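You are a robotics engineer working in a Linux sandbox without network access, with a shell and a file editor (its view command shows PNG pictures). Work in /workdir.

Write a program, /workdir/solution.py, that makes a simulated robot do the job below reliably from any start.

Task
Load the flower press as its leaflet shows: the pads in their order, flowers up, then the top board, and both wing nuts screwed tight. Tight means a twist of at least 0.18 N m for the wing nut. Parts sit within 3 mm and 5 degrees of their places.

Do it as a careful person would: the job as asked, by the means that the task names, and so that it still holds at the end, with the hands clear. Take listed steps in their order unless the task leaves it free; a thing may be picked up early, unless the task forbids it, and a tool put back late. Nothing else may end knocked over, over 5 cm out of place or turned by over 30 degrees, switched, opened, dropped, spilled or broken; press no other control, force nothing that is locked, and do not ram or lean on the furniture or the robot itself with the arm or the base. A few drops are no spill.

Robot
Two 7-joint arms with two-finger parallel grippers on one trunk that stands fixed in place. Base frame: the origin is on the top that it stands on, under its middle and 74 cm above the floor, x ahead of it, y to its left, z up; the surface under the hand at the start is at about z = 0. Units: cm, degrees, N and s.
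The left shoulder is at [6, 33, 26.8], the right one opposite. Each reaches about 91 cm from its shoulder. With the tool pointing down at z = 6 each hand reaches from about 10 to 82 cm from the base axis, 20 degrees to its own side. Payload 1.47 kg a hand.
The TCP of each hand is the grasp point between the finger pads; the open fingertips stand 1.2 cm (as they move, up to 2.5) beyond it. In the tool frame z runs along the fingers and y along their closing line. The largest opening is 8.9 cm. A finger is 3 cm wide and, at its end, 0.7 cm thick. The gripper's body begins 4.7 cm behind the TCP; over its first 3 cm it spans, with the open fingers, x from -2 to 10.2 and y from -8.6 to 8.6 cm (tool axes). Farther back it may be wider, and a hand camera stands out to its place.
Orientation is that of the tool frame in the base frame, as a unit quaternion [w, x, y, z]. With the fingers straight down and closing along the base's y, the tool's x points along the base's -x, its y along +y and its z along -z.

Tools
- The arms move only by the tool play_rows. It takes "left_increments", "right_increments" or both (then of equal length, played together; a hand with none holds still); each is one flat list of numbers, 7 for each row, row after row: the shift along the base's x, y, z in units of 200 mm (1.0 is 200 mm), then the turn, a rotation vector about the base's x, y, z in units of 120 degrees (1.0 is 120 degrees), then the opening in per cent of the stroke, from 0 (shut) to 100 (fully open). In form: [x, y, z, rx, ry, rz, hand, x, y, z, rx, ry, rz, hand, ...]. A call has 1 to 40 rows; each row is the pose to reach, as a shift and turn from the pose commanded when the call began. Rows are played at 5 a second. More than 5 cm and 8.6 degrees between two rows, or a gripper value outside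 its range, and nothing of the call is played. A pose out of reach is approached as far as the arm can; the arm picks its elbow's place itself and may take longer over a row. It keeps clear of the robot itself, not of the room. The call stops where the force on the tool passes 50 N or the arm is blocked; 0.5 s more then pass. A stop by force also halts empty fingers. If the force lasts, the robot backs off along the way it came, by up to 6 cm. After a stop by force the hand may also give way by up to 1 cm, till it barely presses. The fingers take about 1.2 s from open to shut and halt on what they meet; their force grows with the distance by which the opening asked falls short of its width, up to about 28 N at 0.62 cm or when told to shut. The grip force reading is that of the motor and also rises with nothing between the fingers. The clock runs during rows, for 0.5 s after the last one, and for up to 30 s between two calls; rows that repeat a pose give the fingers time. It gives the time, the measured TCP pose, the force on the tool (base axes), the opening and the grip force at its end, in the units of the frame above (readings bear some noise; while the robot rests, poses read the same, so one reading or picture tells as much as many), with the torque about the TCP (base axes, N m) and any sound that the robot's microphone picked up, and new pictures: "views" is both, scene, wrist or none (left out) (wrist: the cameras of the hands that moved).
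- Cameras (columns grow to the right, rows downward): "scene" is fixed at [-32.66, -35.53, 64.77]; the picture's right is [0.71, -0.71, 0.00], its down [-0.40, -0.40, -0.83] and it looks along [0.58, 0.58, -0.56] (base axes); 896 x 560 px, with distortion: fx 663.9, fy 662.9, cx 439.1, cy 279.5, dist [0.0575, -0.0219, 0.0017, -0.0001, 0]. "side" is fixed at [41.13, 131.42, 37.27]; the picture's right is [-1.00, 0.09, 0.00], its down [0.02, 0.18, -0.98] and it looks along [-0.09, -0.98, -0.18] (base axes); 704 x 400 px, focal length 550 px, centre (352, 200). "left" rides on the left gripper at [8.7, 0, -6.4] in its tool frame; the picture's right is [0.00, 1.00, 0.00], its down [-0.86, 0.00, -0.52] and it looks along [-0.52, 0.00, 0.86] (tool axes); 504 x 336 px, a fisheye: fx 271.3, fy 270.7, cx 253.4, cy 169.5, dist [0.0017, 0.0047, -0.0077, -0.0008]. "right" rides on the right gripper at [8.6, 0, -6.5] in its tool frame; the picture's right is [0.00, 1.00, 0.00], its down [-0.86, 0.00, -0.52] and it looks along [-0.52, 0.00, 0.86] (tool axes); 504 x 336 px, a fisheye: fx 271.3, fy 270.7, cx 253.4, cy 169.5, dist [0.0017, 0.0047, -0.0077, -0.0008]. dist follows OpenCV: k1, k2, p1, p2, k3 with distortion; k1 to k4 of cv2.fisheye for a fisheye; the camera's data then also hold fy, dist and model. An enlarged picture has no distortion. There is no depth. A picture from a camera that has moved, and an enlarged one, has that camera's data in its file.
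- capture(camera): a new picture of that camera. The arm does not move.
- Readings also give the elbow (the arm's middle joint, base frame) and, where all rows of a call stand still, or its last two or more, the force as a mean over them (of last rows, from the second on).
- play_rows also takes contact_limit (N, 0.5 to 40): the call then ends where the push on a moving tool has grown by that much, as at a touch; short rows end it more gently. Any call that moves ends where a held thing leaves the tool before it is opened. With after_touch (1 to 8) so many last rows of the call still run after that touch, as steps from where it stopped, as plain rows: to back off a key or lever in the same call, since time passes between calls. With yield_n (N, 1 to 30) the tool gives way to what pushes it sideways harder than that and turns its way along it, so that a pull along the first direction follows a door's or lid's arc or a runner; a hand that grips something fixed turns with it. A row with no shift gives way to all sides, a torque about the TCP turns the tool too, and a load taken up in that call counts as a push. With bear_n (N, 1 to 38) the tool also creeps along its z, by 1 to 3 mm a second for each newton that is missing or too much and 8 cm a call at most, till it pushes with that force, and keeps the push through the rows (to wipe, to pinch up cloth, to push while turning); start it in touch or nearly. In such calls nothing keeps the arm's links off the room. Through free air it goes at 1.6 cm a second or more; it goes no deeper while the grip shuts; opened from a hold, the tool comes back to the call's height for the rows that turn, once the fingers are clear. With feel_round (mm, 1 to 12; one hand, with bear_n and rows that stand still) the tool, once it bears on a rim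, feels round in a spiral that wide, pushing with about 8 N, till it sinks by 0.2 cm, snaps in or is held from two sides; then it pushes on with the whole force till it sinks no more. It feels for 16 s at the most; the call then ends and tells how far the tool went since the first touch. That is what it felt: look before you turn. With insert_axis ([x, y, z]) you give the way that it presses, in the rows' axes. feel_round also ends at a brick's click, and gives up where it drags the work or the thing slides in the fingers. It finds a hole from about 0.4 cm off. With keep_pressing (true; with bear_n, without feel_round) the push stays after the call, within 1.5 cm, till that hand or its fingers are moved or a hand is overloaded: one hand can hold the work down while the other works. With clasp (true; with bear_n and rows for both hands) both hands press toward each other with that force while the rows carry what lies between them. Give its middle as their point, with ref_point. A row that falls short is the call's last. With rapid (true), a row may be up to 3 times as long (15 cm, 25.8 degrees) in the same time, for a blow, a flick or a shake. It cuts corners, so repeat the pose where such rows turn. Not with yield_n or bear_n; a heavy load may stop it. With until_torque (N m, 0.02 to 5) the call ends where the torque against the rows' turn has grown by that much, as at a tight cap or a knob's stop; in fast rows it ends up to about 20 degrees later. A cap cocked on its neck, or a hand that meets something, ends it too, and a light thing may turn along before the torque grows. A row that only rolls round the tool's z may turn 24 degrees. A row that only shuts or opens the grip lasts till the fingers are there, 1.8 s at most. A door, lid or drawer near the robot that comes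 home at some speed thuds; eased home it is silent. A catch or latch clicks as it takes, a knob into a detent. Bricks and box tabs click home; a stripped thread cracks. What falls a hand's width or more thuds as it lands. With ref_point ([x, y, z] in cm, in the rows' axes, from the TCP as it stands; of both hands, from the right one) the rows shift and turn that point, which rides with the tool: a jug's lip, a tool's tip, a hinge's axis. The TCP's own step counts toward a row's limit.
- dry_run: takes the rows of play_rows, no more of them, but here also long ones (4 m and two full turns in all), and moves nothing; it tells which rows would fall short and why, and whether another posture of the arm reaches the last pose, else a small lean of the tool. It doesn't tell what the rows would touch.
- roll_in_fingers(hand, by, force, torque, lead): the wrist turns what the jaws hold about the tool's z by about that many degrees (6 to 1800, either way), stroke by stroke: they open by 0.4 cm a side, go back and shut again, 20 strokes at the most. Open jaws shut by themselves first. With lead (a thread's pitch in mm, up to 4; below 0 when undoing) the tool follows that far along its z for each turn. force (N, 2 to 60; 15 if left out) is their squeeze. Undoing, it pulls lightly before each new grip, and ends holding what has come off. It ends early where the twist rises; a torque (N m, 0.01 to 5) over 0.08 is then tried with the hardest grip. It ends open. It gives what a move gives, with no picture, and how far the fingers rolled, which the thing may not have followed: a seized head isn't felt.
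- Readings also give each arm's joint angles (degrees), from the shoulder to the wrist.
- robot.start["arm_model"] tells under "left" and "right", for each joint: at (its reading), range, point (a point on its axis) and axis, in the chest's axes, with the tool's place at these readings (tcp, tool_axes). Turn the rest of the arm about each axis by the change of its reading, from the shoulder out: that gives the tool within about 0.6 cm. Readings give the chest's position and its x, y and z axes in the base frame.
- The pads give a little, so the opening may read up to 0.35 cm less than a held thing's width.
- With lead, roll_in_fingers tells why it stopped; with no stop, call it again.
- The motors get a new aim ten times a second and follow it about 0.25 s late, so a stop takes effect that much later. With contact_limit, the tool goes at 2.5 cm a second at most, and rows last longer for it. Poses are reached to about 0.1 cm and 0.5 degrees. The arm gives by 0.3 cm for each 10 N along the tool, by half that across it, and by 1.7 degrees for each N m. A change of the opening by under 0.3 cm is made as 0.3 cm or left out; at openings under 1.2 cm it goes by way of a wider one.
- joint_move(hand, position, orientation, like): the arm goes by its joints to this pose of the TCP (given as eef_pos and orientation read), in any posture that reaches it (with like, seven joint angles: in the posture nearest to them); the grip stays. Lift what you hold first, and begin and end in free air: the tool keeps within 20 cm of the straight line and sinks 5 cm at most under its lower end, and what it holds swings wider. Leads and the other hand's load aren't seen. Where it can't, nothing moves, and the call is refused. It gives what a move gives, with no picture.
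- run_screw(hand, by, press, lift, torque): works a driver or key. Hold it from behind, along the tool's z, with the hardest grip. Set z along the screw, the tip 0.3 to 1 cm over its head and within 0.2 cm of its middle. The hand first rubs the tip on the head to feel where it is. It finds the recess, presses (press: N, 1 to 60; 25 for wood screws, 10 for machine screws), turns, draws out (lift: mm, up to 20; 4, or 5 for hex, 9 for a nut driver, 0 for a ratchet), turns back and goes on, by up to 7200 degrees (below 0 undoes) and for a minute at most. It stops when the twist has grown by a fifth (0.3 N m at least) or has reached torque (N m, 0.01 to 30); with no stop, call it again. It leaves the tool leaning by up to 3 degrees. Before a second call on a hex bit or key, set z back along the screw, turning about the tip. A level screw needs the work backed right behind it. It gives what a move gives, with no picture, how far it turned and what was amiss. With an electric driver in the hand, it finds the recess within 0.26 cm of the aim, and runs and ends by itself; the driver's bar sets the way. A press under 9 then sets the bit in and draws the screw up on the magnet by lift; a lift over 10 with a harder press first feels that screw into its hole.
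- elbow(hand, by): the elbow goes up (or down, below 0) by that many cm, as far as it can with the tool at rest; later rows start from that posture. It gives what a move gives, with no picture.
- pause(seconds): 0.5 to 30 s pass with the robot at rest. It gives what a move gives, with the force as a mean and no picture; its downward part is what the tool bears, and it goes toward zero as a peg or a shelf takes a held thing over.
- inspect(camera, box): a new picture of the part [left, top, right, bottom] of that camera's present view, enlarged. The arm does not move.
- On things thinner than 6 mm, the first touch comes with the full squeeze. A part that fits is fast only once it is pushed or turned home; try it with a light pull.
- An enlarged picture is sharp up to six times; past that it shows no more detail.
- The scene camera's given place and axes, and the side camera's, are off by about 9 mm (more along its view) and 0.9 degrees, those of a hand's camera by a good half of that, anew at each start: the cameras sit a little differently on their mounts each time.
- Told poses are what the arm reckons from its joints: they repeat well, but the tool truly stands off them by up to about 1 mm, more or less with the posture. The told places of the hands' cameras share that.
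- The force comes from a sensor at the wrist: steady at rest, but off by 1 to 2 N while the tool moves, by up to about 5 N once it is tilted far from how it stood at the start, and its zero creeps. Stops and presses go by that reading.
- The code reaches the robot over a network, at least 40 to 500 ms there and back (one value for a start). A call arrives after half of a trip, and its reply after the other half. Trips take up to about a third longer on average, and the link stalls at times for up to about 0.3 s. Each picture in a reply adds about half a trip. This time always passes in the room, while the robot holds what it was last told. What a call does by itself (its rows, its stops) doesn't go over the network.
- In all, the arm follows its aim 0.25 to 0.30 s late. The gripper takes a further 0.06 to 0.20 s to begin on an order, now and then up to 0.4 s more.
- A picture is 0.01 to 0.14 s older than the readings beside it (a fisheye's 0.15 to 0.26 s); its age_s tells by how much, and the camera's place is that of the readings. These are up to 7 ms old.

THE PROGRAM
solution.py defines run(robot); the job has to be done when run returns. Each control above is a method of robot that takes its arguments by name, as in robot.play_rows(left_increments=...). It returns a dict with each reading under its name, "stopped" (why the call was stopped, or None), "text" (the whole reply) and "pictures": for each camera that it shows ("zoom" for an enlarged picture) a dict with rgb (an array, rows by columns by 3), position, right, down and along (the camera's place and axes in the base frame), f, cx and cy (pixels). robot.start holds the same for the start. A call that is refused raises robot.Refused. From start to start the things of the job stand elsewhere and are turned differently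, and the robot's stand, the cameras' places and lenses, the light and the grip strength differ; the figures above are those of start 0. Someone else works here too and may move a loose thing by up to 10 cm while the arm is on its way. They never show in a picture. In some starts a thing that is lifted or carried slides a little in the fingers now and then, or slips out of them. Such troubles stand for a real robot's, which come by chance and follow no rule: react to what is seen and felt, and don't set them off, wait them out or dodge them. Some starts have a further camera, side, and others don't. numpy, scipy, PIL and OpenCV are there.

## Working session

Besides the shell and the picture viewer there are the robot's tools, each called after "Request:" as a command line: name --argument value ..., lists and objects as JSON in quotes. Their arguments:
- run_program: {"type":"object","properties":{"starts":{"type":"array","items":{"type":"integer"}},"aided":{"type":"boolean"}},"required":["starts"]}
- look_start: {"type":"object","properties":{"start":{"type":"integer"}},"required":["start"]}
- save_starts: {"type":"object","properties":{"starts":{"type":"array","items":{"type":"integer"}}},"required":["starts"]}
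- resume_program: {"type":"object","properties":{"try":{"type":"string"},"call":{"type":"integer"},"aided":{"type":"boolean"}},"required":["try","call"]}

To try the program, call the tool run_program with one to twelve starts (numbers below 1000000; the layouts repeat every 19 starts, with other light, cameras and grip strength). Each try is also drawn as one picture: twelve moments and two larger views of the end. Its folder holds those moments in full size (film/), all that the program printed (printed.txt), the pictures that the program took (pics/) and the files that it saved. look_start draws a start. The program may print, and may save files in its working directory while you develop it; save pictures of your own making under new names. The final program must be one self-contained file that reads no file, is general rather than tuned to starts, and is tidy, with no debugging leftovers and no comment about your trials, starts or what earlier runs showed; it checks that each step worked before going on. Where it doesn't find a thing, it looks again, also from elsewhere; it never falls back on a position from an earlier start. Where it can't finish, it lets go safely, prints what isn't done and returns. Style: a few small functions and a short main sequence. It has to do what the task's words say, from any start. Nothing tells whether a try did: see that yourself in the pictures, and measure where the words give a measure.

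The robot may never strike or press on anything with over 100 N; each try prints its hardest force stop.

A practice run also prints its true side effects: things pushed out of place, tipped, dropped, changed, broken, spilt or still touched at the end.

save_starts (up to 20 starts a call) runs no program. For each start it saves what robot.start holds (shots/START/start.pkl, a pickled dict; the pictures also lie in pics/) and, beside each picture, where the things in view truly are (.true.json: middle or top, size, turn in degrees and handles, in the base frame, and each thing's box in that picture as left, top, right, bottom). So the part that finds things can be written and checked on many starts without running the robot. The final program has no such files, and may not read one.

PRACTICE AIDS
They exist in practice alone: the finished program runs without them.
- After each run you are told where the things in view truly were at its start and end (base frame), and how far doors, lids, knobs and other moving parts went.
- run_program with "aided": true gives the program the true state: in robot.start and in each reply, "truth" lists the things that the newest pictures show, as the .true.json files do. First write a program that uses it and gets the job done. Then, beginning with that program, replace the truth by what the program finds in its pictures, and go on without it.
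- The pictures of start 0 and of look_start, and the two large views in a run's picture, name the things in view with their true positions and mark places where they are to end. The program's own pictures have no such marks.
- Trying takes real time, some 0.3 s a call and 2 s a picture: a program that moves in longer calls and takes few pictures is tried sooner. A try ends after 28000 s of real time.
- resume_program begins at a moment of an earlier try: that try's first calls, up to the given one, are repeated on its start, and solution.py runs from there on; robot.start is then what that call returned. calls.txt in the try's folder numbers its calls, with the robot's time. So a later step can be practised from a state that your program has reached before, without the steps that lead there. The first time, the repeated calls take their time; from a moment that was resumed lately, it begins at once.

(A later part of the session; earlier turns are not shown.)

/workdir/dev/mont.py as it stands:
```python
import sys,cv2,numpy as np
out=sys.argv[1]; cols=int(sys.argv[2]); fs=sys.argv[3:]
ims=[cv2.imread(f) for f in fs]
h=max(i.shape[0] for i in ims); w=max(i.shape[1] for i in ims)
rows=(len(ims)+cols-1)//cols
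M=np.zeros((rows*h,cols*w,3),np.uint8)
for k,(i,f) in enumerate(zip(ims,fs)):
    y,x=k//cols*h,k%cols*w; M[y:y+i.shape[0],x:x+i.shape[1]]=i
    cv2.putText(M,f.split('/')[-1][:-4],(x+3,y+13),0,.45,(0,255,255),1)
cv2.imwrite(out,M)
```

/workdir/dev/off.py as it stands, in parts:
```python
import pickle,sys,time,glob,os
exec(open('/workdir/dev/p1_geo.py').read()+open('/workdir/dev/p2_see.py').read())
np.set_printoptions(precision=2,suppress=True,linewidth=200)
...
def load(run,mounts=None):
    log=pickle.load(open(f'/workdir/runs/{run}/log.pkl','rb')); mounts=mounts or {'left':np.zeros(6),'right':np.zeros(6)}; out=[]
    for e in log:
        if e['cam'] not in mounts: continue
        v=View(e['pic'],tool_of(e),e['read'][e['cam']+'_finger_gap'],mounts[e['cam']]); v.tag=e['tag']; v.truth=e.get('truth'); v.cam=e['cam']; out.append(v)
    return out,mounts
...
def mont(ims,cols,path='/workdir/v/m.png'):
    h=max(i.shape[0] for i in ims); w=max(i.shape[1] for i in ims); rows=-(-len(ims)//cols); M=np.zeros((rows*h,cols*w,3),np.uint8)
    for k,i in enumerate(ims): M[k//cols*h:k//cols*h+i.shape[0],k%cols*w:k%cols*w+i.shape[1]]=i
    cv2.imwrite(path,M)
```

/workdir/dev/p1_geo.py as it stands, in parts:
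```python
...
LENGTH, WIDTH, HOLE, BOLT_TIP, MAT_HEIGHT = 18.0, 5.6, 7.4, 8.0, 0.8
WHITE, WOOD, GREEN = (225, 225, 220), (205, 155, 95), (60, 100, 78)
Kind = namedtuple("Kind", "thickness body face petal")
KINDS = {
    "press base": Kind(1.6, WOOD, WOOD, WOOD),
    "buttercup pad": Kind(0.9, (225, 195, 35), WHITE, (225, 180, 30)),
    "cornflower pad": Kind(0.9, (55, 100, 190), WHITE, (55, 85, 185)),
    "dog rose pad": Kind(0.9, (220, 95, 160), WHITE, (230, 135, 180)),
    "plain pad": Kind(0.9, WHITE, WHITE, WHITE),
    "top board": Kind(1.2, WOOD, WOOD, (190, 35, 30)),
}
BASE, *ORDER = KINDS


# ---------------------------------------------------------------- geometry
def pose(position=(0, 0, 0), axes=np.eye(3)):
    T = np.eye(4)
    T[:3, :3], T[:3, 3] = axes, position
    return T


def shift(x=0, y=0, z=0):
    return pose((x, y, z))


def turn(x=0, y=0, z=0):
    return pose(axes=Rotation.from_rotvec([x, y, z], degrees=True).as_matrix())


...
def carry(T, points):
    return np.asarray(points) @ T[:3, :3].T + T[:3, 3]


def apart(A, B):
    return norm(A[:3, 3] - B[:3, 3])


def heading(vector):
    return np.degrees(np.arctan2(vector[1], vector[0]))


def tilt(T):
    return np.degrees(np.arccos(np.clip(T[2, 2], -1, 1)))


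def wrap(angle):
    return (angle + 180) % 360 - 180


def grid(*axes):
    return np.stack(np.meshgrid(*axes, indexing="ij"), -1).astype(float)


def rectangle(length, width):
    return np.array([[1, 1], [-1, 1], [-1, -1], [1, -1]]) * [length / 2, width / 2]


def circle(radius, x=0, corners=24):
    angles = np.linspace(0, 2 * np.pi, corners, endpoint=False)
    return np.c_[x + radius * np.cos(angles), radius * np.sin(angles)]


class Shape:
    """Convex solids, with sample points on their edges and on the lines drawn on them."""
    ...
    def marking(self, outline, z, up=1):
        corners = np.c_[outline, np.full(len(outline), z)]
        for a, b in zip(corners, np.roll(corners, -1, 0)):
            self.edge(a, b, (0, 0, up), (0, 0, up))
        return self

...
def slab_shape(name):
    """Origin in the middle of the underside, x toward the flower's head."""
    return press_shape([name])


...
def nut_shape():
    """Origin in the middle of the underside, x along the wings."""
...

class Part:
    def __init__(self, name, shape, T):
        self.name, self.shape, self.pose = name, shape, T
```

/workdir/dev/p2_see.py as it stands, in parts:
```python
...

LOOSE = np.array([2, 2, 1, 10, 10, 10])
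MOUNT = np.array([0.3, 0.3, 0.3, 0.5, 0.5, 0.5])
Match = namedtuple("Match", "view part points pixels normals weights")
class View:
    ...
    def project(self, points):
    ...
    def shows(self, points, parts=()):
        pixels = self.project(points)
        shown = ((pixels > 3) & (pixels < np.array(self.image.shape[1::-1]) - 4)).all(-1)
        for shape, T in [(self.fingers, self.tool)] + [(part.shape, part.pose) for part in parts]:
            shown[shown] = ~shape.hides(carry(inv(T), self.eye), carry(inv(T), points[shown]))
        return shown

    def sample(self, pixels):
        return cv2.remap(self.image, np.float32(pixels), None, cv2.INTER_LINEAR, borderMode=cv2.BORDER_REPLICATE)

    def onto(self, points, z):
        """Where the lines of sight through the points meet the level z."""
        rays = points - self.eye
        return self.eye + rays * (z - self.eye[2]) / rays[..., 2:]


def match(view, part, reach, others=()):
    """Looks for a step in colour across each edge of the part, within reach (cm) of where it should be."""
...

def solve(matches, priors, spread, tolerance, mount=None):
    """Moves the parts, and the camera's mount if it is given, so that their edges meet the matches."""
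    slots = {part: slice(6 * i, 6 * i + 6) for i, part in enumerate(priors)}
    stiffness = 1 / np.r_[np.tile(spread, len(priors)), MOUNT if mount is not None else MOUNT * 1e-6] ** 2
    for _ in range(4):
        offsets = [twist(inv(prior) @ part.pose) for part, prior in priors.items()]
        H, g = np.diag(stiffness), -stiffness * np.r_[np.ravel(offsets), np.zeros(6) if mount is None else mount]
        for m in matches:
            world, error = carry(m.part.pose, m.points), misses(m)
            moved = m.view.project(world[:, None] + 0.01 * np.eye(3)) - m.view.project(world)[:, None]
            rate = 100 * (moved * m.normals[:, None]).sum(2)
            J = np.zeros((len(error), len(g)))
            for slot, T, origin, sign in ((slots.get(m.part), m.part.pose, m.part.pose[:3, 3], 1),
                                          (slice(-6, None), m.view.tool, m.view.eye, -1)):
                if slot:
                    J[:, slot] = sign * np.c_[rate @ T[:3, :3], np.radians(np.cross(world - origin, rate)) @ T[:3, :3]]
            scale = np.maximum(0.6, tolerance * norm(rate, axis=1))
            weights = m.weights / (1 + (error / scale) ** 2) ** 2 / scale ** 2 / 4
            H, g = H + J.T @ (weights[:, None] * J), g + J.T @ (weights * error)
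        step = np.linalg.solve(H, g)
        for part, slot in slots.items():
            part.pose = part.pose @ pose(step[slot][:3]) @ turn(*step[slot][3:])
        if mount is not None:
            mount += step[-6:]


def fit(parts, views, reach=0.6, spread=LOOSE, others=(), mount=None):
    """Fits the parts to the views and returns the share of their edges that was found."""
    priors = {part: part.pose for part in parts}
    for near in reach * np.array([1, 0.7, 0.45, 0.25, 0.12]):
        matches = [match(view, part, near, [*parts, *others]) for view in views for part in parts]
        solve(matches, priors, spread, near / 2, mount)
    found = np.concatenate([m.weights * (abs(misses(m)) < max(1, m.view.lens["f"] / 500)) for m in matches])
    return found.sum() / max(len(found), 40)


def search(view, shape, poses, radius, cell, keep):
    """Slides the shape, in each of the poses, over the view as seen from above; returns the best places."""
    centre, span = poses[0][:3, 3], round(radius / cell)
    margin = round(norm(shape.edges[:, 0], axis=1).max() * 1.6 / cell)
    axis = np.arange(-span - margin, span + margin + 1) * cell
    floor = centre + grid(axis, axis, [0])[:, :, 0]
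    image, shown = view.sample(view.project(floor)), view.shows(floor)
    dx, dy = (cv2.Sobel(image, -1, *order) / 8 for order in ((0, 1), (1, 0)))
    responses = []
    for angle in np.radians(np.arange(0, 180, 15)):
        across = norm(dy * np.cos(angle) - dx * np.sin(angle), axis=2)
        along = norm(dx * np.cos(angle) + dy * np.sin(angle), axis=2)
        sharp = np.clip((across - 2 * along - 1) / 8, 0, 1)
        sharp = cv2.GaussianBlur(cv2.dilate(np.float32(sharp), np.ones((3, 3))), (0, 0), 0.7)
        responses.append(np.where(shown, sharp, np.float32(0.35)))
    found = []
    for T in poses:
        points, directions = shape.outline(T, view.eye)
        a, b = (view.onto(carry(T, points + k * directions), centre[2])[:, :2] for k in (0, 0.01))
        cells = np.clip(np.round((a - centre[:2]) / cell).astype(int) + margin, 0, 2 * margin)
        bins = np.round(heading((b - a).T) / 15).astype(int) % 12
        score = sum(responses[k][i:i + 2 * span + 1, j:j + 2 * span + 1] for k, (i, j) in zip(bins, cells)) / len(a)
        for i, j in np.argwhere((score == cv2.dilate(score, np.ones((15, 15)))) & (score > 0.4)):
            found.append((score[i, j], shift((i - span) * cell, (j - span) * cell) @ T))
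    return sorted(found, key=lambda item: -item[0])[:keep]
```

View /workdir/v/m.png

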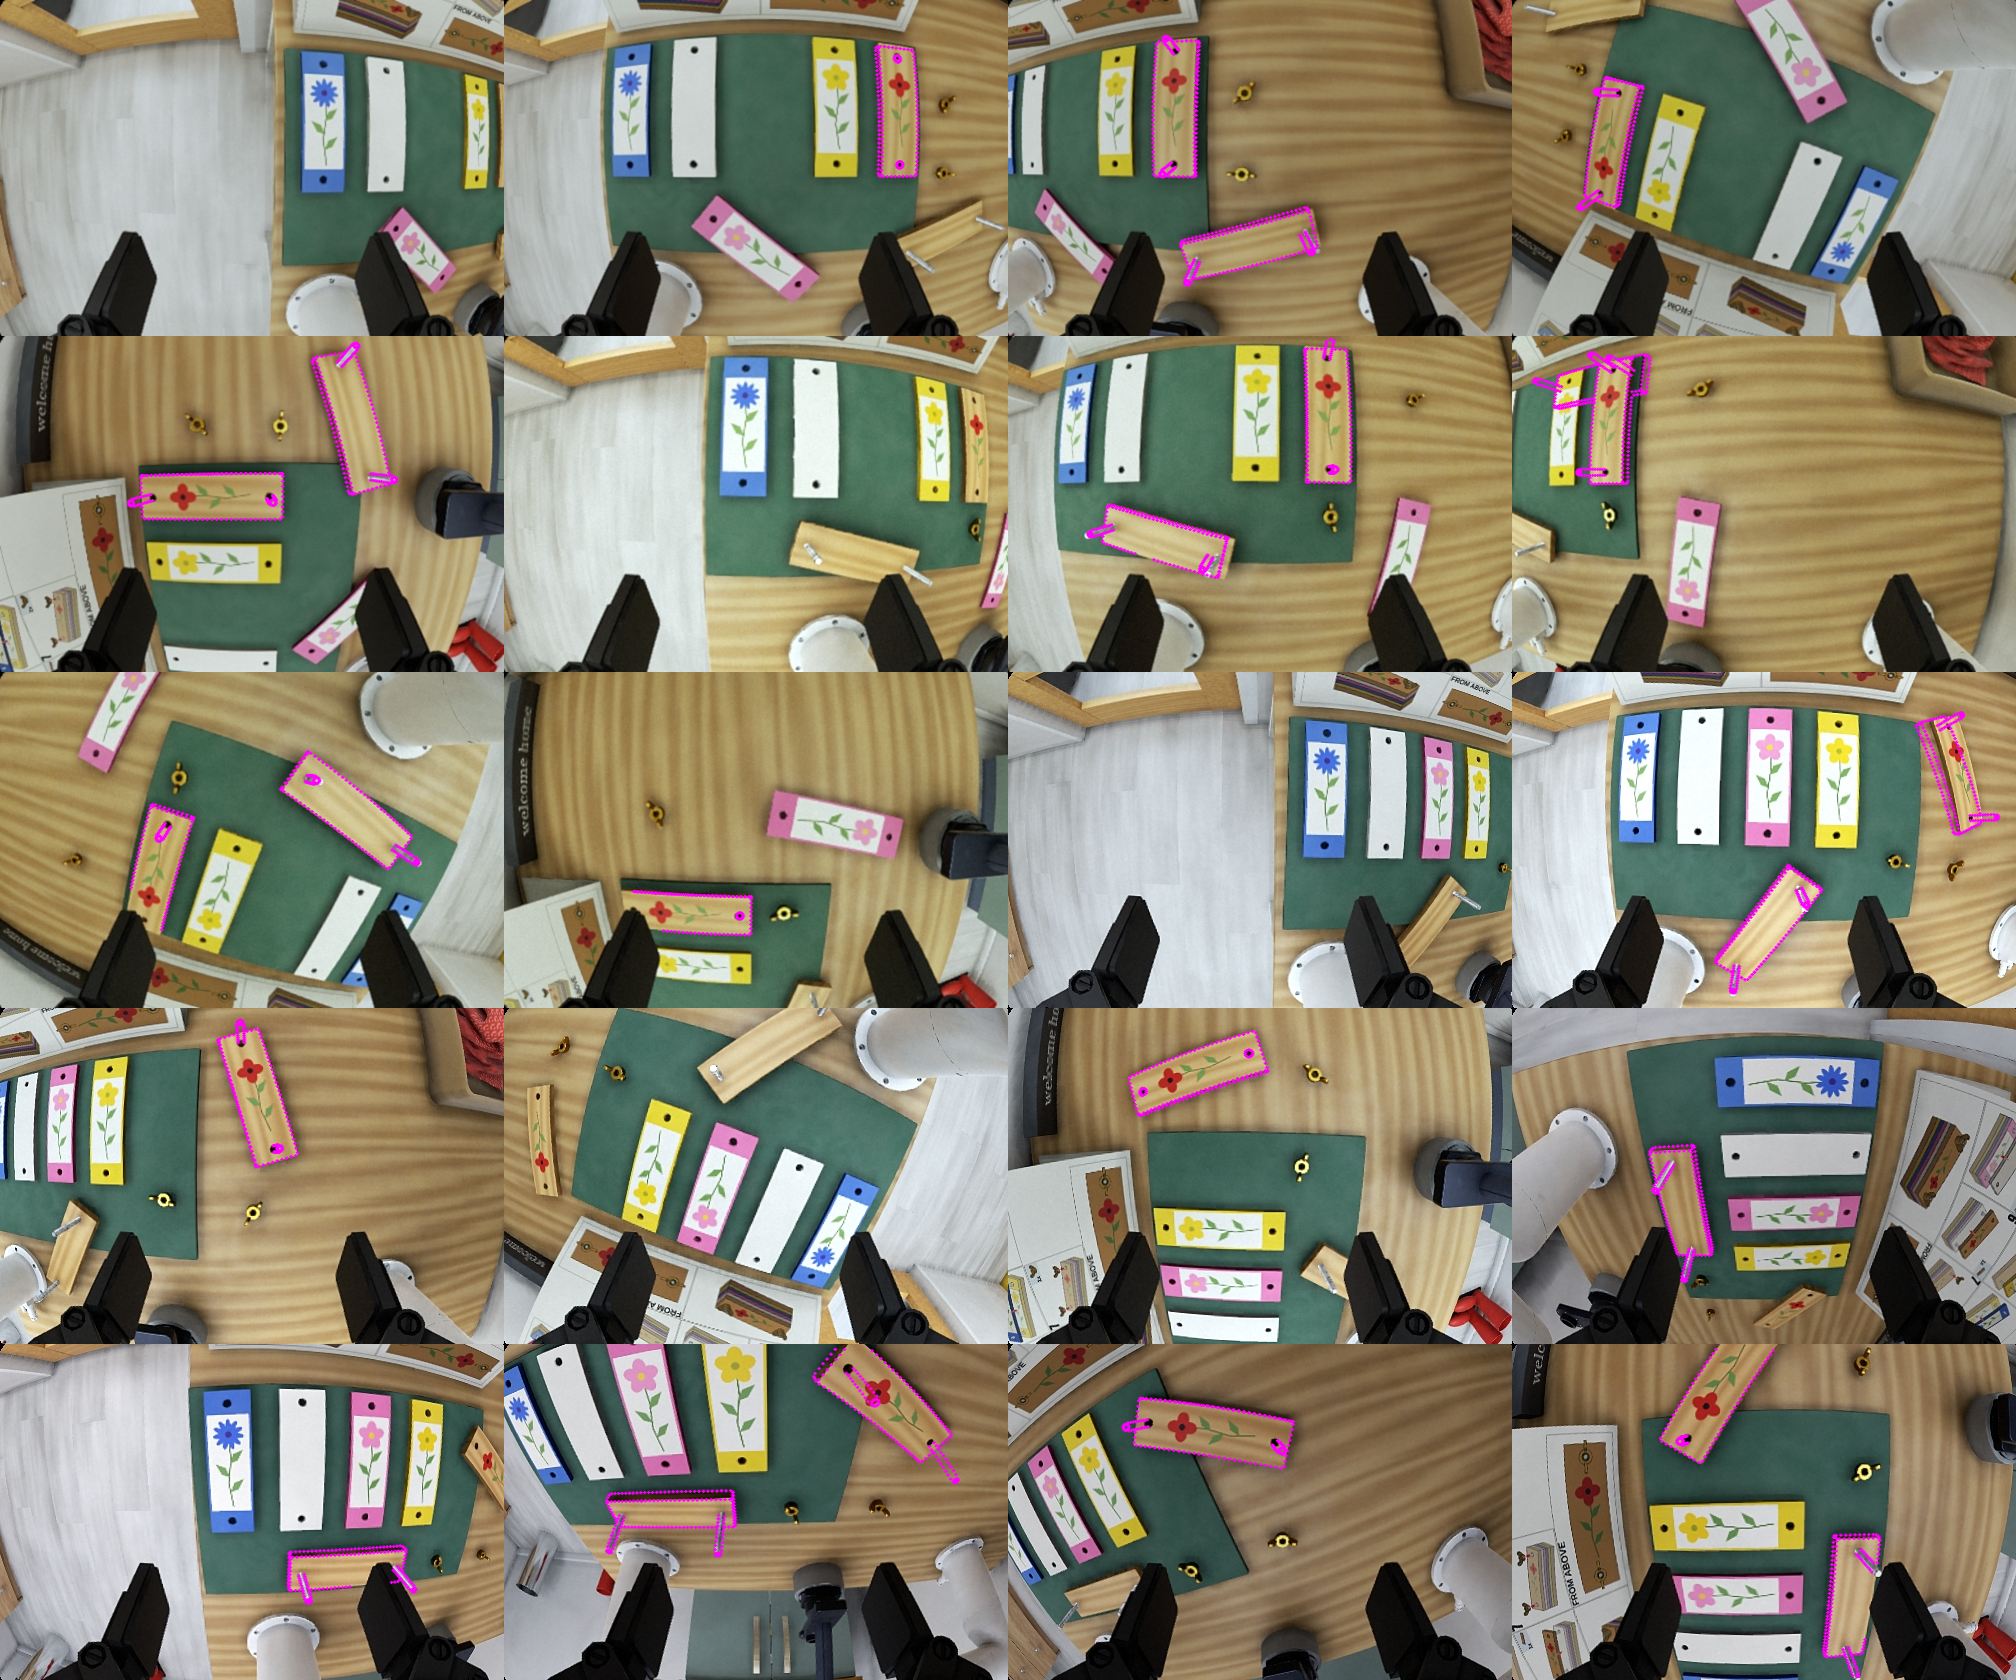

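```bash
cd /workdir && python3 - <<'E'
import re
s=open('dev/p1_geo.py').read()
s=s.replace('''class Part:
    def __init__(self, name, shape, T):
        self.name, self.shape, self.pose = name, shape, T
''','''class Part:
    """A shape at a pose; the spread says how far a fit may take it from there."""

    def __init__(self, name, shape, T, spread=LOOSE):
        self.name, self.shape, self.pose, self.spread = name, shape, T, spread
''')
s=s.replace('''BASE, *ORDER = KINDS
''','''BASE, *ORDER = KINDS
LOOSE, LYING, FLAT = np.array([[2, 2, 1, 10, 10, 10], [2, 2, 0.5, 2, 2, 10], [2, 2, 0.003, 0.02, 0.02, 10]])
''')
s=s.replace('''WHITE, WOOD, GREEN = (225, 225, 220), (205, 155, 95), (60, 100, 78)''','''WHITE, WOOD = (222, 220, 214), (192, 156, 96)''')
s=s.replace("(225, 195, 35), WHITE, (225, 180, 30)","(213, 195, 48), WHITE, (216, 191, 35)").replace("(55, 100, 190), WHITE, (55, 85, 185)","(77, 117, 192), WHITE, (72, 105, 200)").replace("(220, 95, 160), WHITE, (230, 135, 180)","(211, 116, 162), WHITE, (219, 143, 172)").replace("(190, 35, 30)","(178, 42, 34)")
open('dev/p1_geo.py','w').write(s)
s=open('dev/p2_see.py').read()
s=s.replace("LOOSE = np.array([2, 2, 1, 10, 10, 10])\n","")
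s=s.replace("def solve(matches, priors, spread, tolerance, mount=None):","def solve(matches, priors, tolerance, mount=None):")
s=s.replace("np.r_[np.tile(spread, len(priors)), MOUNT","np.r_[np.ravel([part.spread for part in priors]), MOUNT")
s=s.replace("def fit(parts, views, reach=0.6, spread=LOOSE, others=(), mount=None):","def fit(parts, views, reach=0.6, others=(), mount=None):").replace("solve(matches, priors, spread, near / 2, mount)","solve(matches, priors, near / 2, mount)")
open('dev/p2_see.py','w').write(s)
E
cat > dev/p3_find.py <<'E'

CELL = 0.2
FLOOR = grid(np.arange(4, 52, CELL), np.arange(-36, 62, CELL), [MAT_HEIGHT])[:, :, 0]
FACE = Shape(1.0).marking(rectangle(LENGTH, WIDTH), 0)
FACE.marking(rectangle(LENGTH, WIDTH)[[1, 2]], 0).marking(rectangle(LENGTH, WIDTH)[[3, 0]], 0)
SHAPES = {name: slab_shape(name) for name in KINDS}
NUT = nut_shape()


def identify(views, face, others=()):
    """Tells by its colours which slab has its upper face at this pose: (misfit, name, pose)."""
    spots = (grid([-8.4, -6.7, 6.7, 8.4], [-2, -1.3, 1.3, 2]), grid([-5.5, -3, -1, 1], [-2.1, 2.1]),
             circle(0.75, 3.4), circle(0.75, -3.4))
    colours = []
    for spot in spots:
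        points = carry(face, np.c_[spot.reshape(-1, 2), np.full(spot.size // 2, 0.05)])
        seen = np.concatenate([view.colours(points)[view.shows(points, others)] for view in views])
        colours.append(np.median(seen, 0) if len(seen) else [0, 0, 0])
    options = []
    for (name, kind), way in product(KINDS.items(), (1, -1)):
        expected = np.array([kind.body, kind.face, *[kind.petal, kind.face][::way]])
        misfit = np.log((np.array(colours) + 50) / (expected + 50)).std()
        options.append((misfit, name, face @ turn(z=90 - 90 * way) @ shift(z=-kind.thickness)))
    return min(options, key=lambda option: option[0])


def find_faces(view, level=1.6):
    """Poses of what looks like a slab's upper face, about flat and near this level."""
    centre = pose(view.onto(carry(view.tool, [7, 0, 0]), level))
    faces = []
    for score, T in search(view, FACE, [centre @ turn(z=a) for a in range(0, 180, 3)], 28, CELL, 300):
        if score > 0.76 and all(apart(T, other) > 4 for other in faces):
            faces.append(T)
    return faces


def appraise(views, face, spread=LOOSE, others=()):
    """Names and fits the slab with this upper face: (merit, part)."""
    for reach in (0.8, 0.5):
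        misfit, name, T = identify(views, face, others)
        part = Part(name, SHAPES[name], T, spread)
        share = fit([part], views, reach, others)
        face = part.pose @ shift(z=KINDS[name].thickness)
    return share - 2 * misfit, part


def overhead(views, parts=()):
    """The colours of the work area from above; NaN where no view shows it."""
    layers = np.ma.masked_invalid([np.where(v.shows(FLOOR, parts)[..., None], v.colours(FLOOR), np.nan) for v in views])
    return np.ma.median(layers, 0).filled(np.nan)


def is_green(colours):
    red, green, blue = np.moveaxis(colours, -1, 0)
    return (green > 1.18 * red) & (green > blue) & (blue > 0.55 * green)


def find_mat(views):
    """The green craft board, as a mask over FLOOR."""
    green = cv2.morphologyEx(np.uint8(is_green(overhead(views))), cv2.MORPH_OPEN, np.ones((3, 3)))
    _, labels, stats, _ = cv2.connectedComponentsWithStats(green)
    cells = np.argwhere((labels > 0) & (stats[labels, cv2.CC_STAT_AREA] > 12 / CELL ** 2))
    mat = np.zeros(green.shape, np.uint8)
    if len(cells):
        corners = cv2.boxPoints(cv2.minAreaRect(np.int32(cells[:, ::-1])))
        cv2.fillConvexPoly(mat, np.int32(corners * 16), 1, shift=4)
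    return mat > 0


def lookup(chart, points):
    cells = np.round((points[..., :2] - FLOOR[0, 0, :2]) / CELL).astype(int)
    return chart[np.clip(cells[..., 0], 0, chart.shape[0] - 1), np.clip(cells[..., 1], 0, chart.shape[1] - 1)]


def calibrate(views, mount):
    """Finds the camera's offset from the slabs that the views show, and from the levels that they lie on."""
    sightings = [(*appraise([view], face, LYING), view) for view in views for face in find_faces(view)]
    parts, matches = {}, []
    for merit, part, view in sorted(sightings, key=lambda item: -item[0]):
        first = parts.get(part.name, part)
        if merit > 0.35 and apart(first.pose, part.pose) < 2.5:
            parts[part.name], m = first, match(view, part, 0.2)
            way = np.sign(first.pose[:3, 0] @ part.pose[:3, 0])
            matches.append(m._replace(part=first, points=m.points * [way, way, 1]))
    for tolerance in (1, 0.3, 0.1):
        solve(matches, {part: part.pose for part in parts.values()}, tolerance, mount)
    mat = find_mat(views)
    for part in parts.values():
        under = lookup(mat, carry(part.pose, grid([-8, 8], [-2, 2], [0])))
        if under.all() or not under.any():
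            part.pose = shift(*part.pose[:2, 3], MAT_HEIGHT * under.all()) @ turn(z=heading(part.pose[:, 0]))
            part.spread = FLAT
    for tolerance in (1, 0.3):
        solve(matches, {part: part.pose for part in parts.values()}, tolerance, mount)
    return fit(list(parts.values()), views, 0.3, mount=mount), parts


def find_slabs(views, levels=(1.6,), others=()):
    """The best candidate for each kind of slab, by name."""
    faces, best = [], {}
    for view, level in product(views, levels):
        faces += [T for T in find_faces(view, level) if all(apart(T, other) > 1 for other in faces)]
    for merit, part in sorted((appraise(views, face, LOOSE, others) for face in faces), key=lambda item: -item[0]):
        if merit > 0.3:
            best.setdefault(part.name, part); part.merit=merit
    return best


def is_brass(colours):
    red, green, blue = np.moveaxis(colours, -1, 0)
    return blue < 0.36 * np.maximum(red, green) - 3


def find_nut_spots(views, parts):
    """Places where the views agree on a small brass thing, the clearest first."""
    floor = FLOOR + [0, 0, 0.7]
    shown = np.array([view.shows(floor, parts) for view in views])
    brass = np.array([is_brass(view.colours(floor)) for view in views]) & shown
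    votes = cv2.GaussianBlur(brass.sum(0) / (shown.sum(0) + 0.5), (0, 0), 0.7 / CELL)
    peaks = np.argwhere((votes == cv2.dilate(votes, np.ones((13, 13)))) & (votes > 0.12))
    return sorted(((votes[i, j], floor[i, j]) for i, j in peaks), key=lambda item: -item[0]), votes
E
python3 - <<'E'
s=open('/workdir/dev/p2_see.py').read()
s=s.replace('''    def onto(self''','''    def colours(self, points):
        return self.sample(np.atleast_3d(self.project(points).T).T).reshape(points.shape)

    def onto(self''').replace("self.sample(np.atleast_3d(self.project(points).T).T).reshape(points.shape)","self.sample(self.project(points).reshape(-1, points.shape[-2], 2)).reshape(points.shape)")
s=s.replace("view.sample(view.project(floor)), view.shows(floor)","view.colours(floor), view.shows(floor)")
open('/workdir/dev/p2_see.py','w').write(s)
E
cat > dev/t5.py <<'E'
exec(open('/workdir/dev/off.py').read()); exec(open('/workdir/dev/p3_find.py').read())
def err(p,truth):
    tr=[t for t in truth if t['name']==p.name]
    if not tr: return 'none'
    tr=tr[0]; h=4 if p.name==BASE else KINDS[p.name].thickness/2
    return '%s %s y%.1f t%.0f/%.0f m%.2f'%(p.name[:4],carry(p.pose,[0,0,h])-tr['centre'],wrap(2*(heading(p.pose[:,0])-tr['yaw']))/2 if p.name in(BASE,'plain pad') else wrap(heading(p.pose[:,0])-tr['yaw']),tilt(p.pose),tr['tilt'],getattr(p,'merit',0))
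if __name__=='__main__':
  ims=[]
  for run in sys.argv[1:]:
    V,m=load(run); L=[v for v in V if v.tag=='L']; t=time.time()
    sh,parts=calibrate(L,m['left']); truth=sum([v.truth for v in L],[]); t1=time.time()
    parts=find_slabs(L); t2=time.time(); mat=find_mat(L); spots,votes=find_nut_spots(L,list(parts.values()))
    print(run,'%.1fs %.1fs %.1fs'%(t1-t,t2-t1,time.time()-t2),m['left'],'%.2f'%sh,'mat',mat.sum()*CELL**2,FLOOR[mat].mean(0)[:2]-[t for t in truth if t['name']=='craft board'][0]['centre'][:2])
    print('    ',' | '.join(err(p,truth) for p in parts.values()),'MISSING' if len(parts)<6 else '')
    nuts=[np.array(t['centre']) for t in truth if t['name']=='wing nut']
    print('     nuts',['%.2f d%.1f'%(a,min(norm((p-n)[:2]) for n in nuts)) for a,p in spots])
    pickle.dump((m['left'],{k:p.pose for k,p in parts.items()}),open('/workdir/v/cal_%s.pkl'%run,'wb'))
    o=np.uint8(np.nan_to_num(overhead(L)))[...,::-1].copy(); o[cv2.morphologyEx(np.uint8(mat),cv2.MORPH_GRADIENT,np.ones((2,2)))>0]=(255,0,255); o[votes>.12]=(0,0,255); ims.append(o[::-1,::-1])
  mont(ims,4)
E
python3 dev/t5.py 009_start{13,0,5,2,1,15} 008_start{18,4,0,13,9,6,16,12} 007_start{7,14}
```

```text
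009_start13 3.6s 3.2s 1.5s [-0.04  0.22  0.64  0.5  -0.2  -0.06] 0.76 mat 1293.4000000000003 [-0.2  0. ]
     pres [-0.09  0.01  0.03] y0.1 t0/0 m0.77 | top  [-0.12  0.01 -0.02] y0.1 t0/0 m0.75 | dog  [-0.12  0.02 -0.04] y-0.1 t1/0 m0.72 | plai [-0.16 -0.05  0.06] y0.0 t2/0 m0.71 | corn [-0.13 -0.04 -0.04] y0.0 t1/0 m0.69 | butt [-0.13  0.   -0.04] y-0.1 t0/0 m0.64 
     nuts ['0.57 d0.4', '0.36 d0.2', '0.24 d20.9', '0.15 d56.1', '0.13 d5.8', '0.13 d6.0', '0.13 d6.2', '0.13 d6.4', '0.13 d6.5', '0.13 d6.7', '0.13 d6.9', '0.13 d7.1', '0.13 d7.3', '0.13 d7.5', '0.13 d7.7', '0.13 d7.9', '0.13 d8.1', '0.13 d8.3', '0.13 d8.5', '0.13 d8.7', '0.13 d8.9', '0.13 d9.1']
009_start0 3.5s 2.8s 1.2s [-0.36 -0.02 -0.75  0.43 -0.27  0.07] 0.81 mat 1293.4000000000003 [-0.  0.]
     plai [ 0.11  0.05 -0.03] y0.0 t0/0 m0.86 | top  [ 0.12  0.13 -0.02] y0.2 t4/4 m0.83 | dog  [ 0.12  0.07 -0.05] y0.0 t0/0 m0.79 | corn [ 0.12  0.04 -0.03] y0.1 t0/0 m0.78 | pres [ 0.1   0.06 -0.03] y0.0 t0/0 m0.77 | butt [ 0.12  0.06 -0.07] y-0.1 t0/0 m0.67 
     nuts ['0.40 d28.8', '0.40 d18.8', '0.39 d0.7', '0.38 d0.1', '0.35 d28.3', '0.25 d45.4', '0.22 d39.9', '0.18 d65.5']
009_start5 3.1s 2.4s 1.3s [-0.13  0.17  0.65  0.64 -0.04  0.31] 0.77 mat 1317.1200000000003 [ 0.  -0.1]
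     top  [ 0.08 -0.1   0.02] y0.1 t0/0 m0.84 | plai [ 0.08 -0.1  -0.06] y-0.1 t1/0 m0.82 | corn [ 0.09 -0.11 -0.07] y-0.0 t0/0 m0.71 | dog  [ 0.07 -0.08 -0.01] y-0.5 t1/0 m0.64 | butt [ 0.09 -0.11 -0.03] y0.0 t0/0 m0.63 | pres [-0.4   0.1  -0.44] y-0.5 t1/3 m0.30 
     nuts ['0.55 d0.2', '0.43 d20.9', '0.38 d0.2', '0.31 d19.0', '0.23 d44.0', '0.19 d36.9']
009_start2 3.2s 3.0s 1.4s [ 0.31  0.64 -0.24 -0.07 -0.47  0.28] 0.80 mat 1324.8400000000001 [-0.03  0.04]
     top  [-0.05  0.06  0.01] y0.4 t0/0 m0.90 | plai [-0.01  0.12 -0.06] y0.3 t0/0 m0.82 | dog  [-0.08  0.09 -0.05] y0.4 t0/0 m0.75 | corn [-0.07  0.09 -0.02] y0.3 t0/0 m0.72 | butt [-0.04  0.1  -0.06] y0.3 t0/0 m0.68 | pres [-0.08  0.08 -0.02] y0.7 t4/4 m0.62 
     nuts ['0.71 d18.5', '0.40 d0.5', '0.35 d27.8', '0.23 d0.1', '0.20 d27.6', '0.20 d43.7', '0.15 d38.2']
009_start1 3.1s 2.7s 1.2s [-0.36 -0.09  1.    0.19  0.66 -0.24] 0.80 mat 1306.8000000000002 [-0.04 -0.13]
     top  [-0.02 -0.14 -0.02] y-0.5 t0/0 m0.82 | plai [-0.02 -0.2  -0.02] y-0.4 t1/0 m0.76 | corn [-0.03 -0.15 -0.08] y-0.6 t0/0 m0.74 | butt [-0.06 -0.15 -0.04] y-0.4 t0/0 m0.70 | pres [-0.02 -0.11 -0.03] y0.2 t0/0 m0.61 | dog  [-0.02 -0.2   0.33] y-0.0 t11/0 m0.53 
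     nuts ['0.60 d0.4', '0.35 d0.2', '0.32 d33.8']
009_start15 2.9s 2.4s 1.2s [-0.3   0.01  0.18  0.12 -0.3  -0.31] 0.73 mat 1308.1600000000003 [-0.1 -0.1]
     plai [-0.06 -0.03 -0.05] y0.0 t2/0 m0.86 | top  [-0.03 -0.11  0.03] y-0.3 t3/3 m0.79 | corn [-0.05  0.04 -0.07] y-0.3 t1/0 m0.76 | butt [-0.06 -0.06 -0.05] y-0.1 t1/0 m0.68 | pres [-0.12 -0.05 -0.  ] y-0.3 t12/11 m0.63 | dog  [-0.05 -0.06 -0.11] y-0.1 t1/0 m0.60 
     nuts ['0.65 d47.7', '0.45 d0.1', '0.27 d0.1', '0.21 d5.0', '0.16 d27.0', '0.16 d27.4', '0.12 d10.3']
008_start18 3.1s 3.0s 1.1s [ 0.05  0.21  0.21  0.3   0.27 -0.12] 0.80 mat 1313.2000000000003 [ 0.13 -0.03]
     plai [ 0.12 -0.02 -0.06] y-0.3 t0/0 m0.85 | top  [-0.   -0.07  0.06] y0.4 t3/3 m0.85 | butt [ 0.08 -0.02 -0.02] y-0.3 t0/0 m0.77 | dog  [ 0.1  -0.03 -0.05] y-0.3 t0/0 m0.72 | corn [ 0.14  0.01 -0.03] y-0.2 t0/0 m0.72 | pres [-0.34  0.06 -0.22] y-3.2 t1/0 m0.48 
     nuts ['0.55 d0.9', '0.43 d0.2', '0.18 d7.2', '0.16 d25.4', '0.15 d13.9', '0.14 d19.2', '0.14 d10.1', '0.13 d12.9', '0.12 d19.6']
008_start4 3.2s 3.0s 1.2s [ 0.08  0.43 -0.27  0.57  0.03  0.74] 0.73 mat 1311.0800000000002 [ 0.25 -0.11]
     top  [ 0.12 -0.05 -0.03] y0.4 t0/0 m0.89 | plai [0.14 0.   0.03] y0.4 t1/0 m0.79 | dog  [ 0.1   0.01 -0.05] y0.4 t0/0 m0.68 | corn [ 0.13  0.16 -0.02] y-0.3 t1/0 m0.66 | pres [ 0.1  -0.06 -0.17] y-0.1 t6/7 m0.61 | butt [ 0.13 -0.02 -0.06] y0.4 t1/0 m0.55 
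     nuts ['0.50 d0.2', '0.46 d0.7', '0.19 d25.3', '0.14 d9.6', '0.13 d11.6']
008_start0 3.7s 3.4s 1.2s [-0.4  -0.06 -0.82  0.36 -0.11  0.08] 0.83 mat 1302.3200000000002 [0.1 0. ]
     top  [0.1  0.07 0.02] y0.1 t4/4 m0.89 | plai [ 0.13  0.01 -0.06] y0.1 t0/0 m0.81 | butt [ 0.11  0.02 -0.04] y-0.1 t0/0 m0.81 | corn [ 0.13  0.04 -0.07] y0.0 t0/0 m0.78 | dog  [ 0.12  0.04 -0.04] y-0.1 t0/0 m0.75 | pres [-0.59  0.36 -0.56] y-0.2 t3/0 m0.46 
     nuts ['0.56 d1.3', '0.47 d27.5', '0.44 d0.3', '0.33 d28.5', '0.23 d22.1', '0.23 d24.5', '0.18 d14.7', '0.18 d23.8', '0.16 d20.5', '0.14 d39.0']
008_start13 3.4s 3.4s 1.4s [ 0.01  0.15  0.57  0.48 -0.14 -0.07] 0.73 mat 1302.3200000000002 [-0.1  0. ]
     top  [-0.1  -0.08  0.01] y0.0 t1/0 m0.82 | plai [-0.07 -0.05 -0.04] y-0.0 t1/0 m0.75 | corn [-0.08  0.02 -0.02] y0.1 t1/0 m0.69 | dog  [-0.08 -0.05 -0.06] y-0.0 t0/0 m0.65 | pres [-0.09  0.01 -0.  ] y-0.0 t0/0 m0.64 | butt [-0.09 -0.06 -0.04] y-0.1 t0/0 m0.61 
     nuts ['0.57 d0.4', '0.46 d0.2', '0.16 d19.6', '0.14 d20.8']
008_start9 3.5s 3.0s 1.3s [-0.05 -0.48 -0.24 -0.08  0.13 -0.35] 0.84 mat 1319.5600000000002 [ 0.08 -0.08]
     plai [ 0.13 -0.05 -0.04] y-0.3 t0/0 m0.86 | top  [ 0.07 -0.11 -0.02] y0.1 t4/4 m0.84 | corn [ 0.05 -0.07  0.  ] y-0.3 t0/0 m0.81 | butt [ 0.09 -0.06 -0.04] y-0.2 t1/0 m0.75 | dog  [ 0.11 -0.05 -0.05] y-0.2 t0/0 m0.73 | pres [ 0.02 -0.01 -0.01] y-0.5 t0/0 m0.65 
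     nuts ['0.47 d0.9', '0.26 d0.3', '0.13 d17.0', '0.12 d12.2']
008_start6 3.6s 3.4s 1.2s [-0.13 -0.29  0.27  0.41  0.16  0.08] 0.83 mat 1300.7200000000003 [-0.01 -0.  ]
     plai [-0.06  0.07 -0.08] y-0.3 t0/0 m0.86 | top  [-0.05  0.09  0.04] y0.3 t1/0 m0.81 | butt [ 0.02  0.06 -0.01] y-0.4 t0/0 m0.80 | dog  [-0.02  0.06 -0.05] y-0.4 t0/0 m0.77 | corn [-0.02  0.08 -0.07] y-0.3 t0/0 m0.76 | pres [-0.01  0.08  0.02] y-0.5 t0/0 m0.73 
     nuts ['0.58 d0.8', '0.44 d0.2', '0.15 d17.1', '0.15 d22.1', '0.14 d27.3', '0.13 d28.1']
008_start16 3.3s 3.4s 1.2s [-0.49  0.1   0.05  0.36 -0.59 -0.38] 0.82 mat 1302.3200000000002 [-0.1  0.2]
     plai [-0.1   0.1  -0.05] y0.0 t0/0 m0.86 | top  [-0.09  0.13 -0.01] y0.0 t0/0 m0.85 | butt [-0.1   0.12 -0.04] y0.0 t0/0 m0.85 | corn [-0.1   0.09 -0.03] y0.1 t1/0 m0.80 | dog  [-0.09  0.12 -0.05] y-0.0 t0/0 m0.79 | pres [-0.12  0.11  0.05] y-0.3 t4/4 m0.70 
     nuts ['0.59 d0.7', '0.34 d0.3', '0.23 d11.3', '0.16 d23.6', '0.15 d20.2', '0.15 d16.1', '0.12 d15.6']
008_start12 3.3s 3.0s 1.2s [-0.23  0.77  0.06  0.06  0.68 -0.39] 0.79 mat 1310.8800000000003 [0.18 0.07]
     top  [ 0.09 -0.03  0.  ] y0.1 t1/0 m0.83 | plai [ 0.13  0.02 -0.06] y-0.0 t1/0 m0.79 | butt [ 0.15  0.01 -0.05] y-0.2 t0/0 m0.76 | corn [ 0.09  0.04 -0.09] y-0.1 t1/0 m0.74 | dog  [ 0.14  0.02 -0.04] y-0.2 t0/0 m0.68 | pres [ 0.31 -0.   -0.53] y0.9 t3/4 m0.49 
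     nuts ['0.50 d0.8', '0.50 d32.4', '0.45 d31.3', '0.44 d0.1', '0.24 d35.7', '0.18 d31.6', '0.16 d14.8', '0.14 d16.9', '0.13 d15.0', '0.13 d23.6', '0.12 d9.8']
007_start7 2.7s 2.3s 0.9s [-0.2   0.5   0.41  0.01 -0.02 -0.34] 0.81 mat 1299.2000000000003 [-0.  -0.1]
     corn [-0.07 -0.   -0.07] y0.1 t0/0 m0.82 | plai [-0.06 -0.02 -0.05] y0.0 t0/0 m0.82 | top  [ 0.01  0.02 -0.07] y0.1 t4/4 m0.81 | butt [-0.05  0.03  0.  ] y-0.2 t0/0 m0.76 | dog  [-0.06  0.01 -0.05] y-0.0 t1/0 m0.70 | pres [-0.06 -0.04 -0.08] y-0.3 t0/0 m0.70 
     nuts ['0.73 d1.2', '0.73 d1.5', '0.70 d34.5', '0.60 d20.1', '0.58 d17.9', '0.55 d39.2', '0.45 d37.1', '0.29 d48.6', '0.20 d33.8', '0.19 d33.0', '0.18 d53.4', '0.18 d52.2', '0.15 d47.6', '0.15 d50.8', '0.15 d52.1', '0.14 d32.6', '0.12 d24.2']
007_start14 2.8s 2.4s 1.0s [ 0.52 -0.43 -0.09  0.51 -0.21  0.25] 0.80 mat 1311.6400000000003 [-0.09  0.01]
     top  [-0.09  0.1  -0.01] y0.1 t4/4 m0.91 | plai [-0.08  0.06 -0.05] y0.3 t0/0 m0.87 | corn [-0.09  0.02 -0.08] y0.4 t2/0 m0.78 | butt [-0.06  0.09 -0.05] y0.3 t1/0 m0.72 | dog  [-0.07  0.08 -0.06] y0.3 t0/0 m0.71 | pres [-0.15  0.09 -0.1 ] y0.5 t0/0 m0.64 
     nuts ['0.57 d0.9', '0.54 d35.7', '0.48 d44.1', '0.44 d0.5', '0.28 d37.0', '0.14 d30.1', '0.14 d19.0', '0.13 d37.2', '0.13 d26.9']
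```

View /workdir/v/m.png

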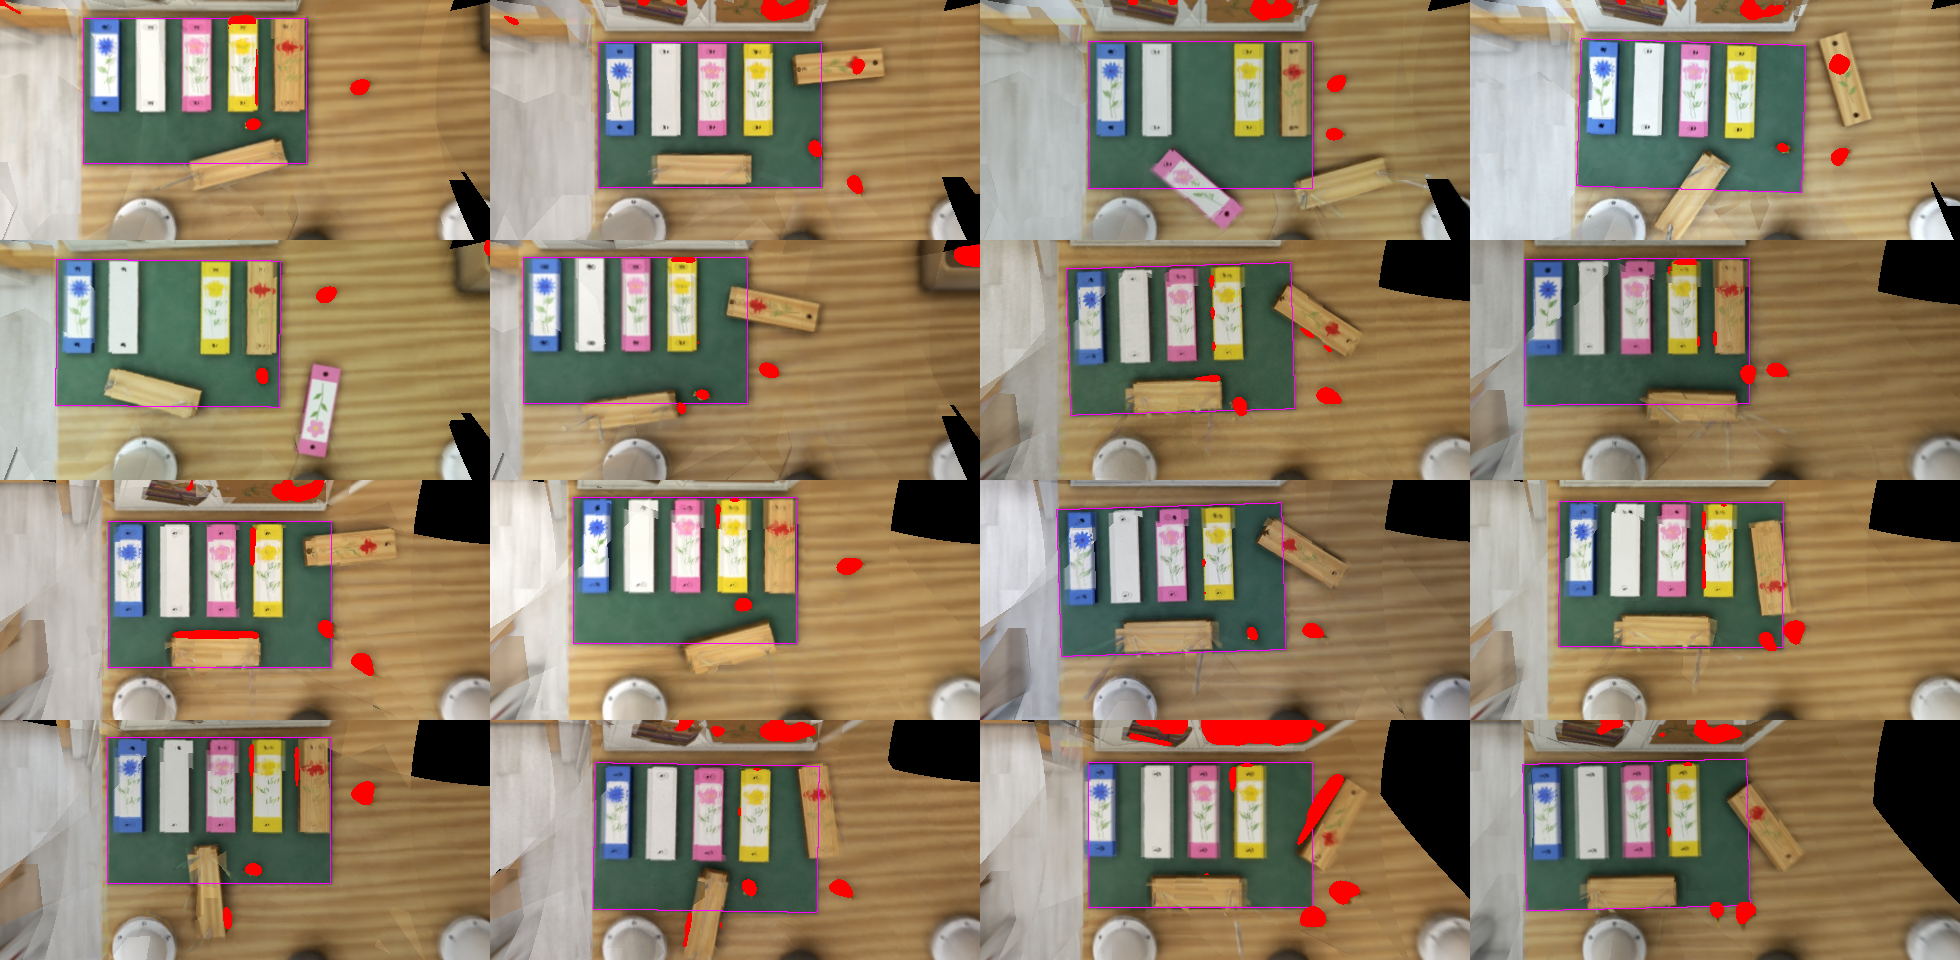

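```bash
cd /workdir && python3 dev/mont.py v/m.png 4 runs/007_start7/x_1[2-5]*.png runs/007_start14/x_1[2-5]*.png runs/007_start11/x_1[2-5]*.png; python3 - <<'E'
exec(open('/workdir/dev/off.py').read())
for r in('007_start7','007_start14','007_start11'):
    V,m=load(r)
    for v in V:
        if v.tag=='nut': print(r,v.cam,v.tool[:3,3],heading(v.tool[:,0]).round(),v.lens['f'],[(t['centre'],t['yaw'],t['tilt']) for t in v.truth if t['name']=='wing nut'])
E
```

```text
007_start7 right [13.52 -5.83 13.93] -0.0 1717.6 [([11.6, -5.7, 0.8], 107.0, 124), ([17.0, -11.5, 1.1], -52.0, 0)]
007_start7 right [11.55 -3.85 13.97] 90.0 1714.8 [([11.6, -5.7, 0.8], 107.0, 124), ([17.0, -11.5, 1.1], -52.0, 0)]
007_start7 right [ 18.95 -11.67  13.93] -0.0 1695.5 [([11.6, -5.7, 0.8], 107.0, 124), ([17.0, -11.5, 1.1], -52.0, 0)]
007_start7 right [16.94 -9.6  13.96] 90.0 1695.5 [([11.6, -5.7, 0.8], 107.0, 124), ([17.0, -11.5, 1.1], -52.0, 0)]
007_start14 right [15.06  6.33 13.99] 0.0 1698.2 [([13.0, 6.4, 1.1], -44.0, 0), ([13.5, 12.4, 1.4], -179.0, 38)]
007_start14 right [13.01  8.34 13.93] 90.0 1698.2 [([13.0, 6.4, 1.1], -44.0, 0), ([13.5, 12.4, 1.4], -179.0, 38)]
007_start14 right [15.52 12.29 13.99] 0.0 1676.6 [([13.0, 6.4, 1.1], -44.0, 0), ([13.5, 12.4, 1.4], -179.0, 38)]
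007_start14 right [13.5  14.28 14.01] 90.0 1676.6 [([13.0, 6.4, 1.1], -44.0, 0), ([13.5, 12.4, 1.4], -179.0, 38)]
007_start11 right [44.32 -0.77 14.06] 0.0 1634.9 [([42.4, -0.8, 1.9], -170.0, 0), ([12.7, -0.7, 1.2], 11.0, 10)]
007_start11 right [42.33  1.18 13.96] 90.0 1637.4 [([42.4, -0.8, 1.9], -170.0, 0), ([12.7, -0.7, 1.2], 11.0, 10)]
007_start11 right [14.64 -0.74 13.99] 0.0 1698.2 [([42.4, -0.8, 1.9], -170.0, 0), ([12.7, -0.7, 1.2], 11.0, 10)]
007_start11 right [12.68  1.26 13.99] 90.0 1698.2 [([42.4, -0.8, 1.9], -170.0, 0), ([12.7, -0.7, 1.2], 11.0, 10)]
```

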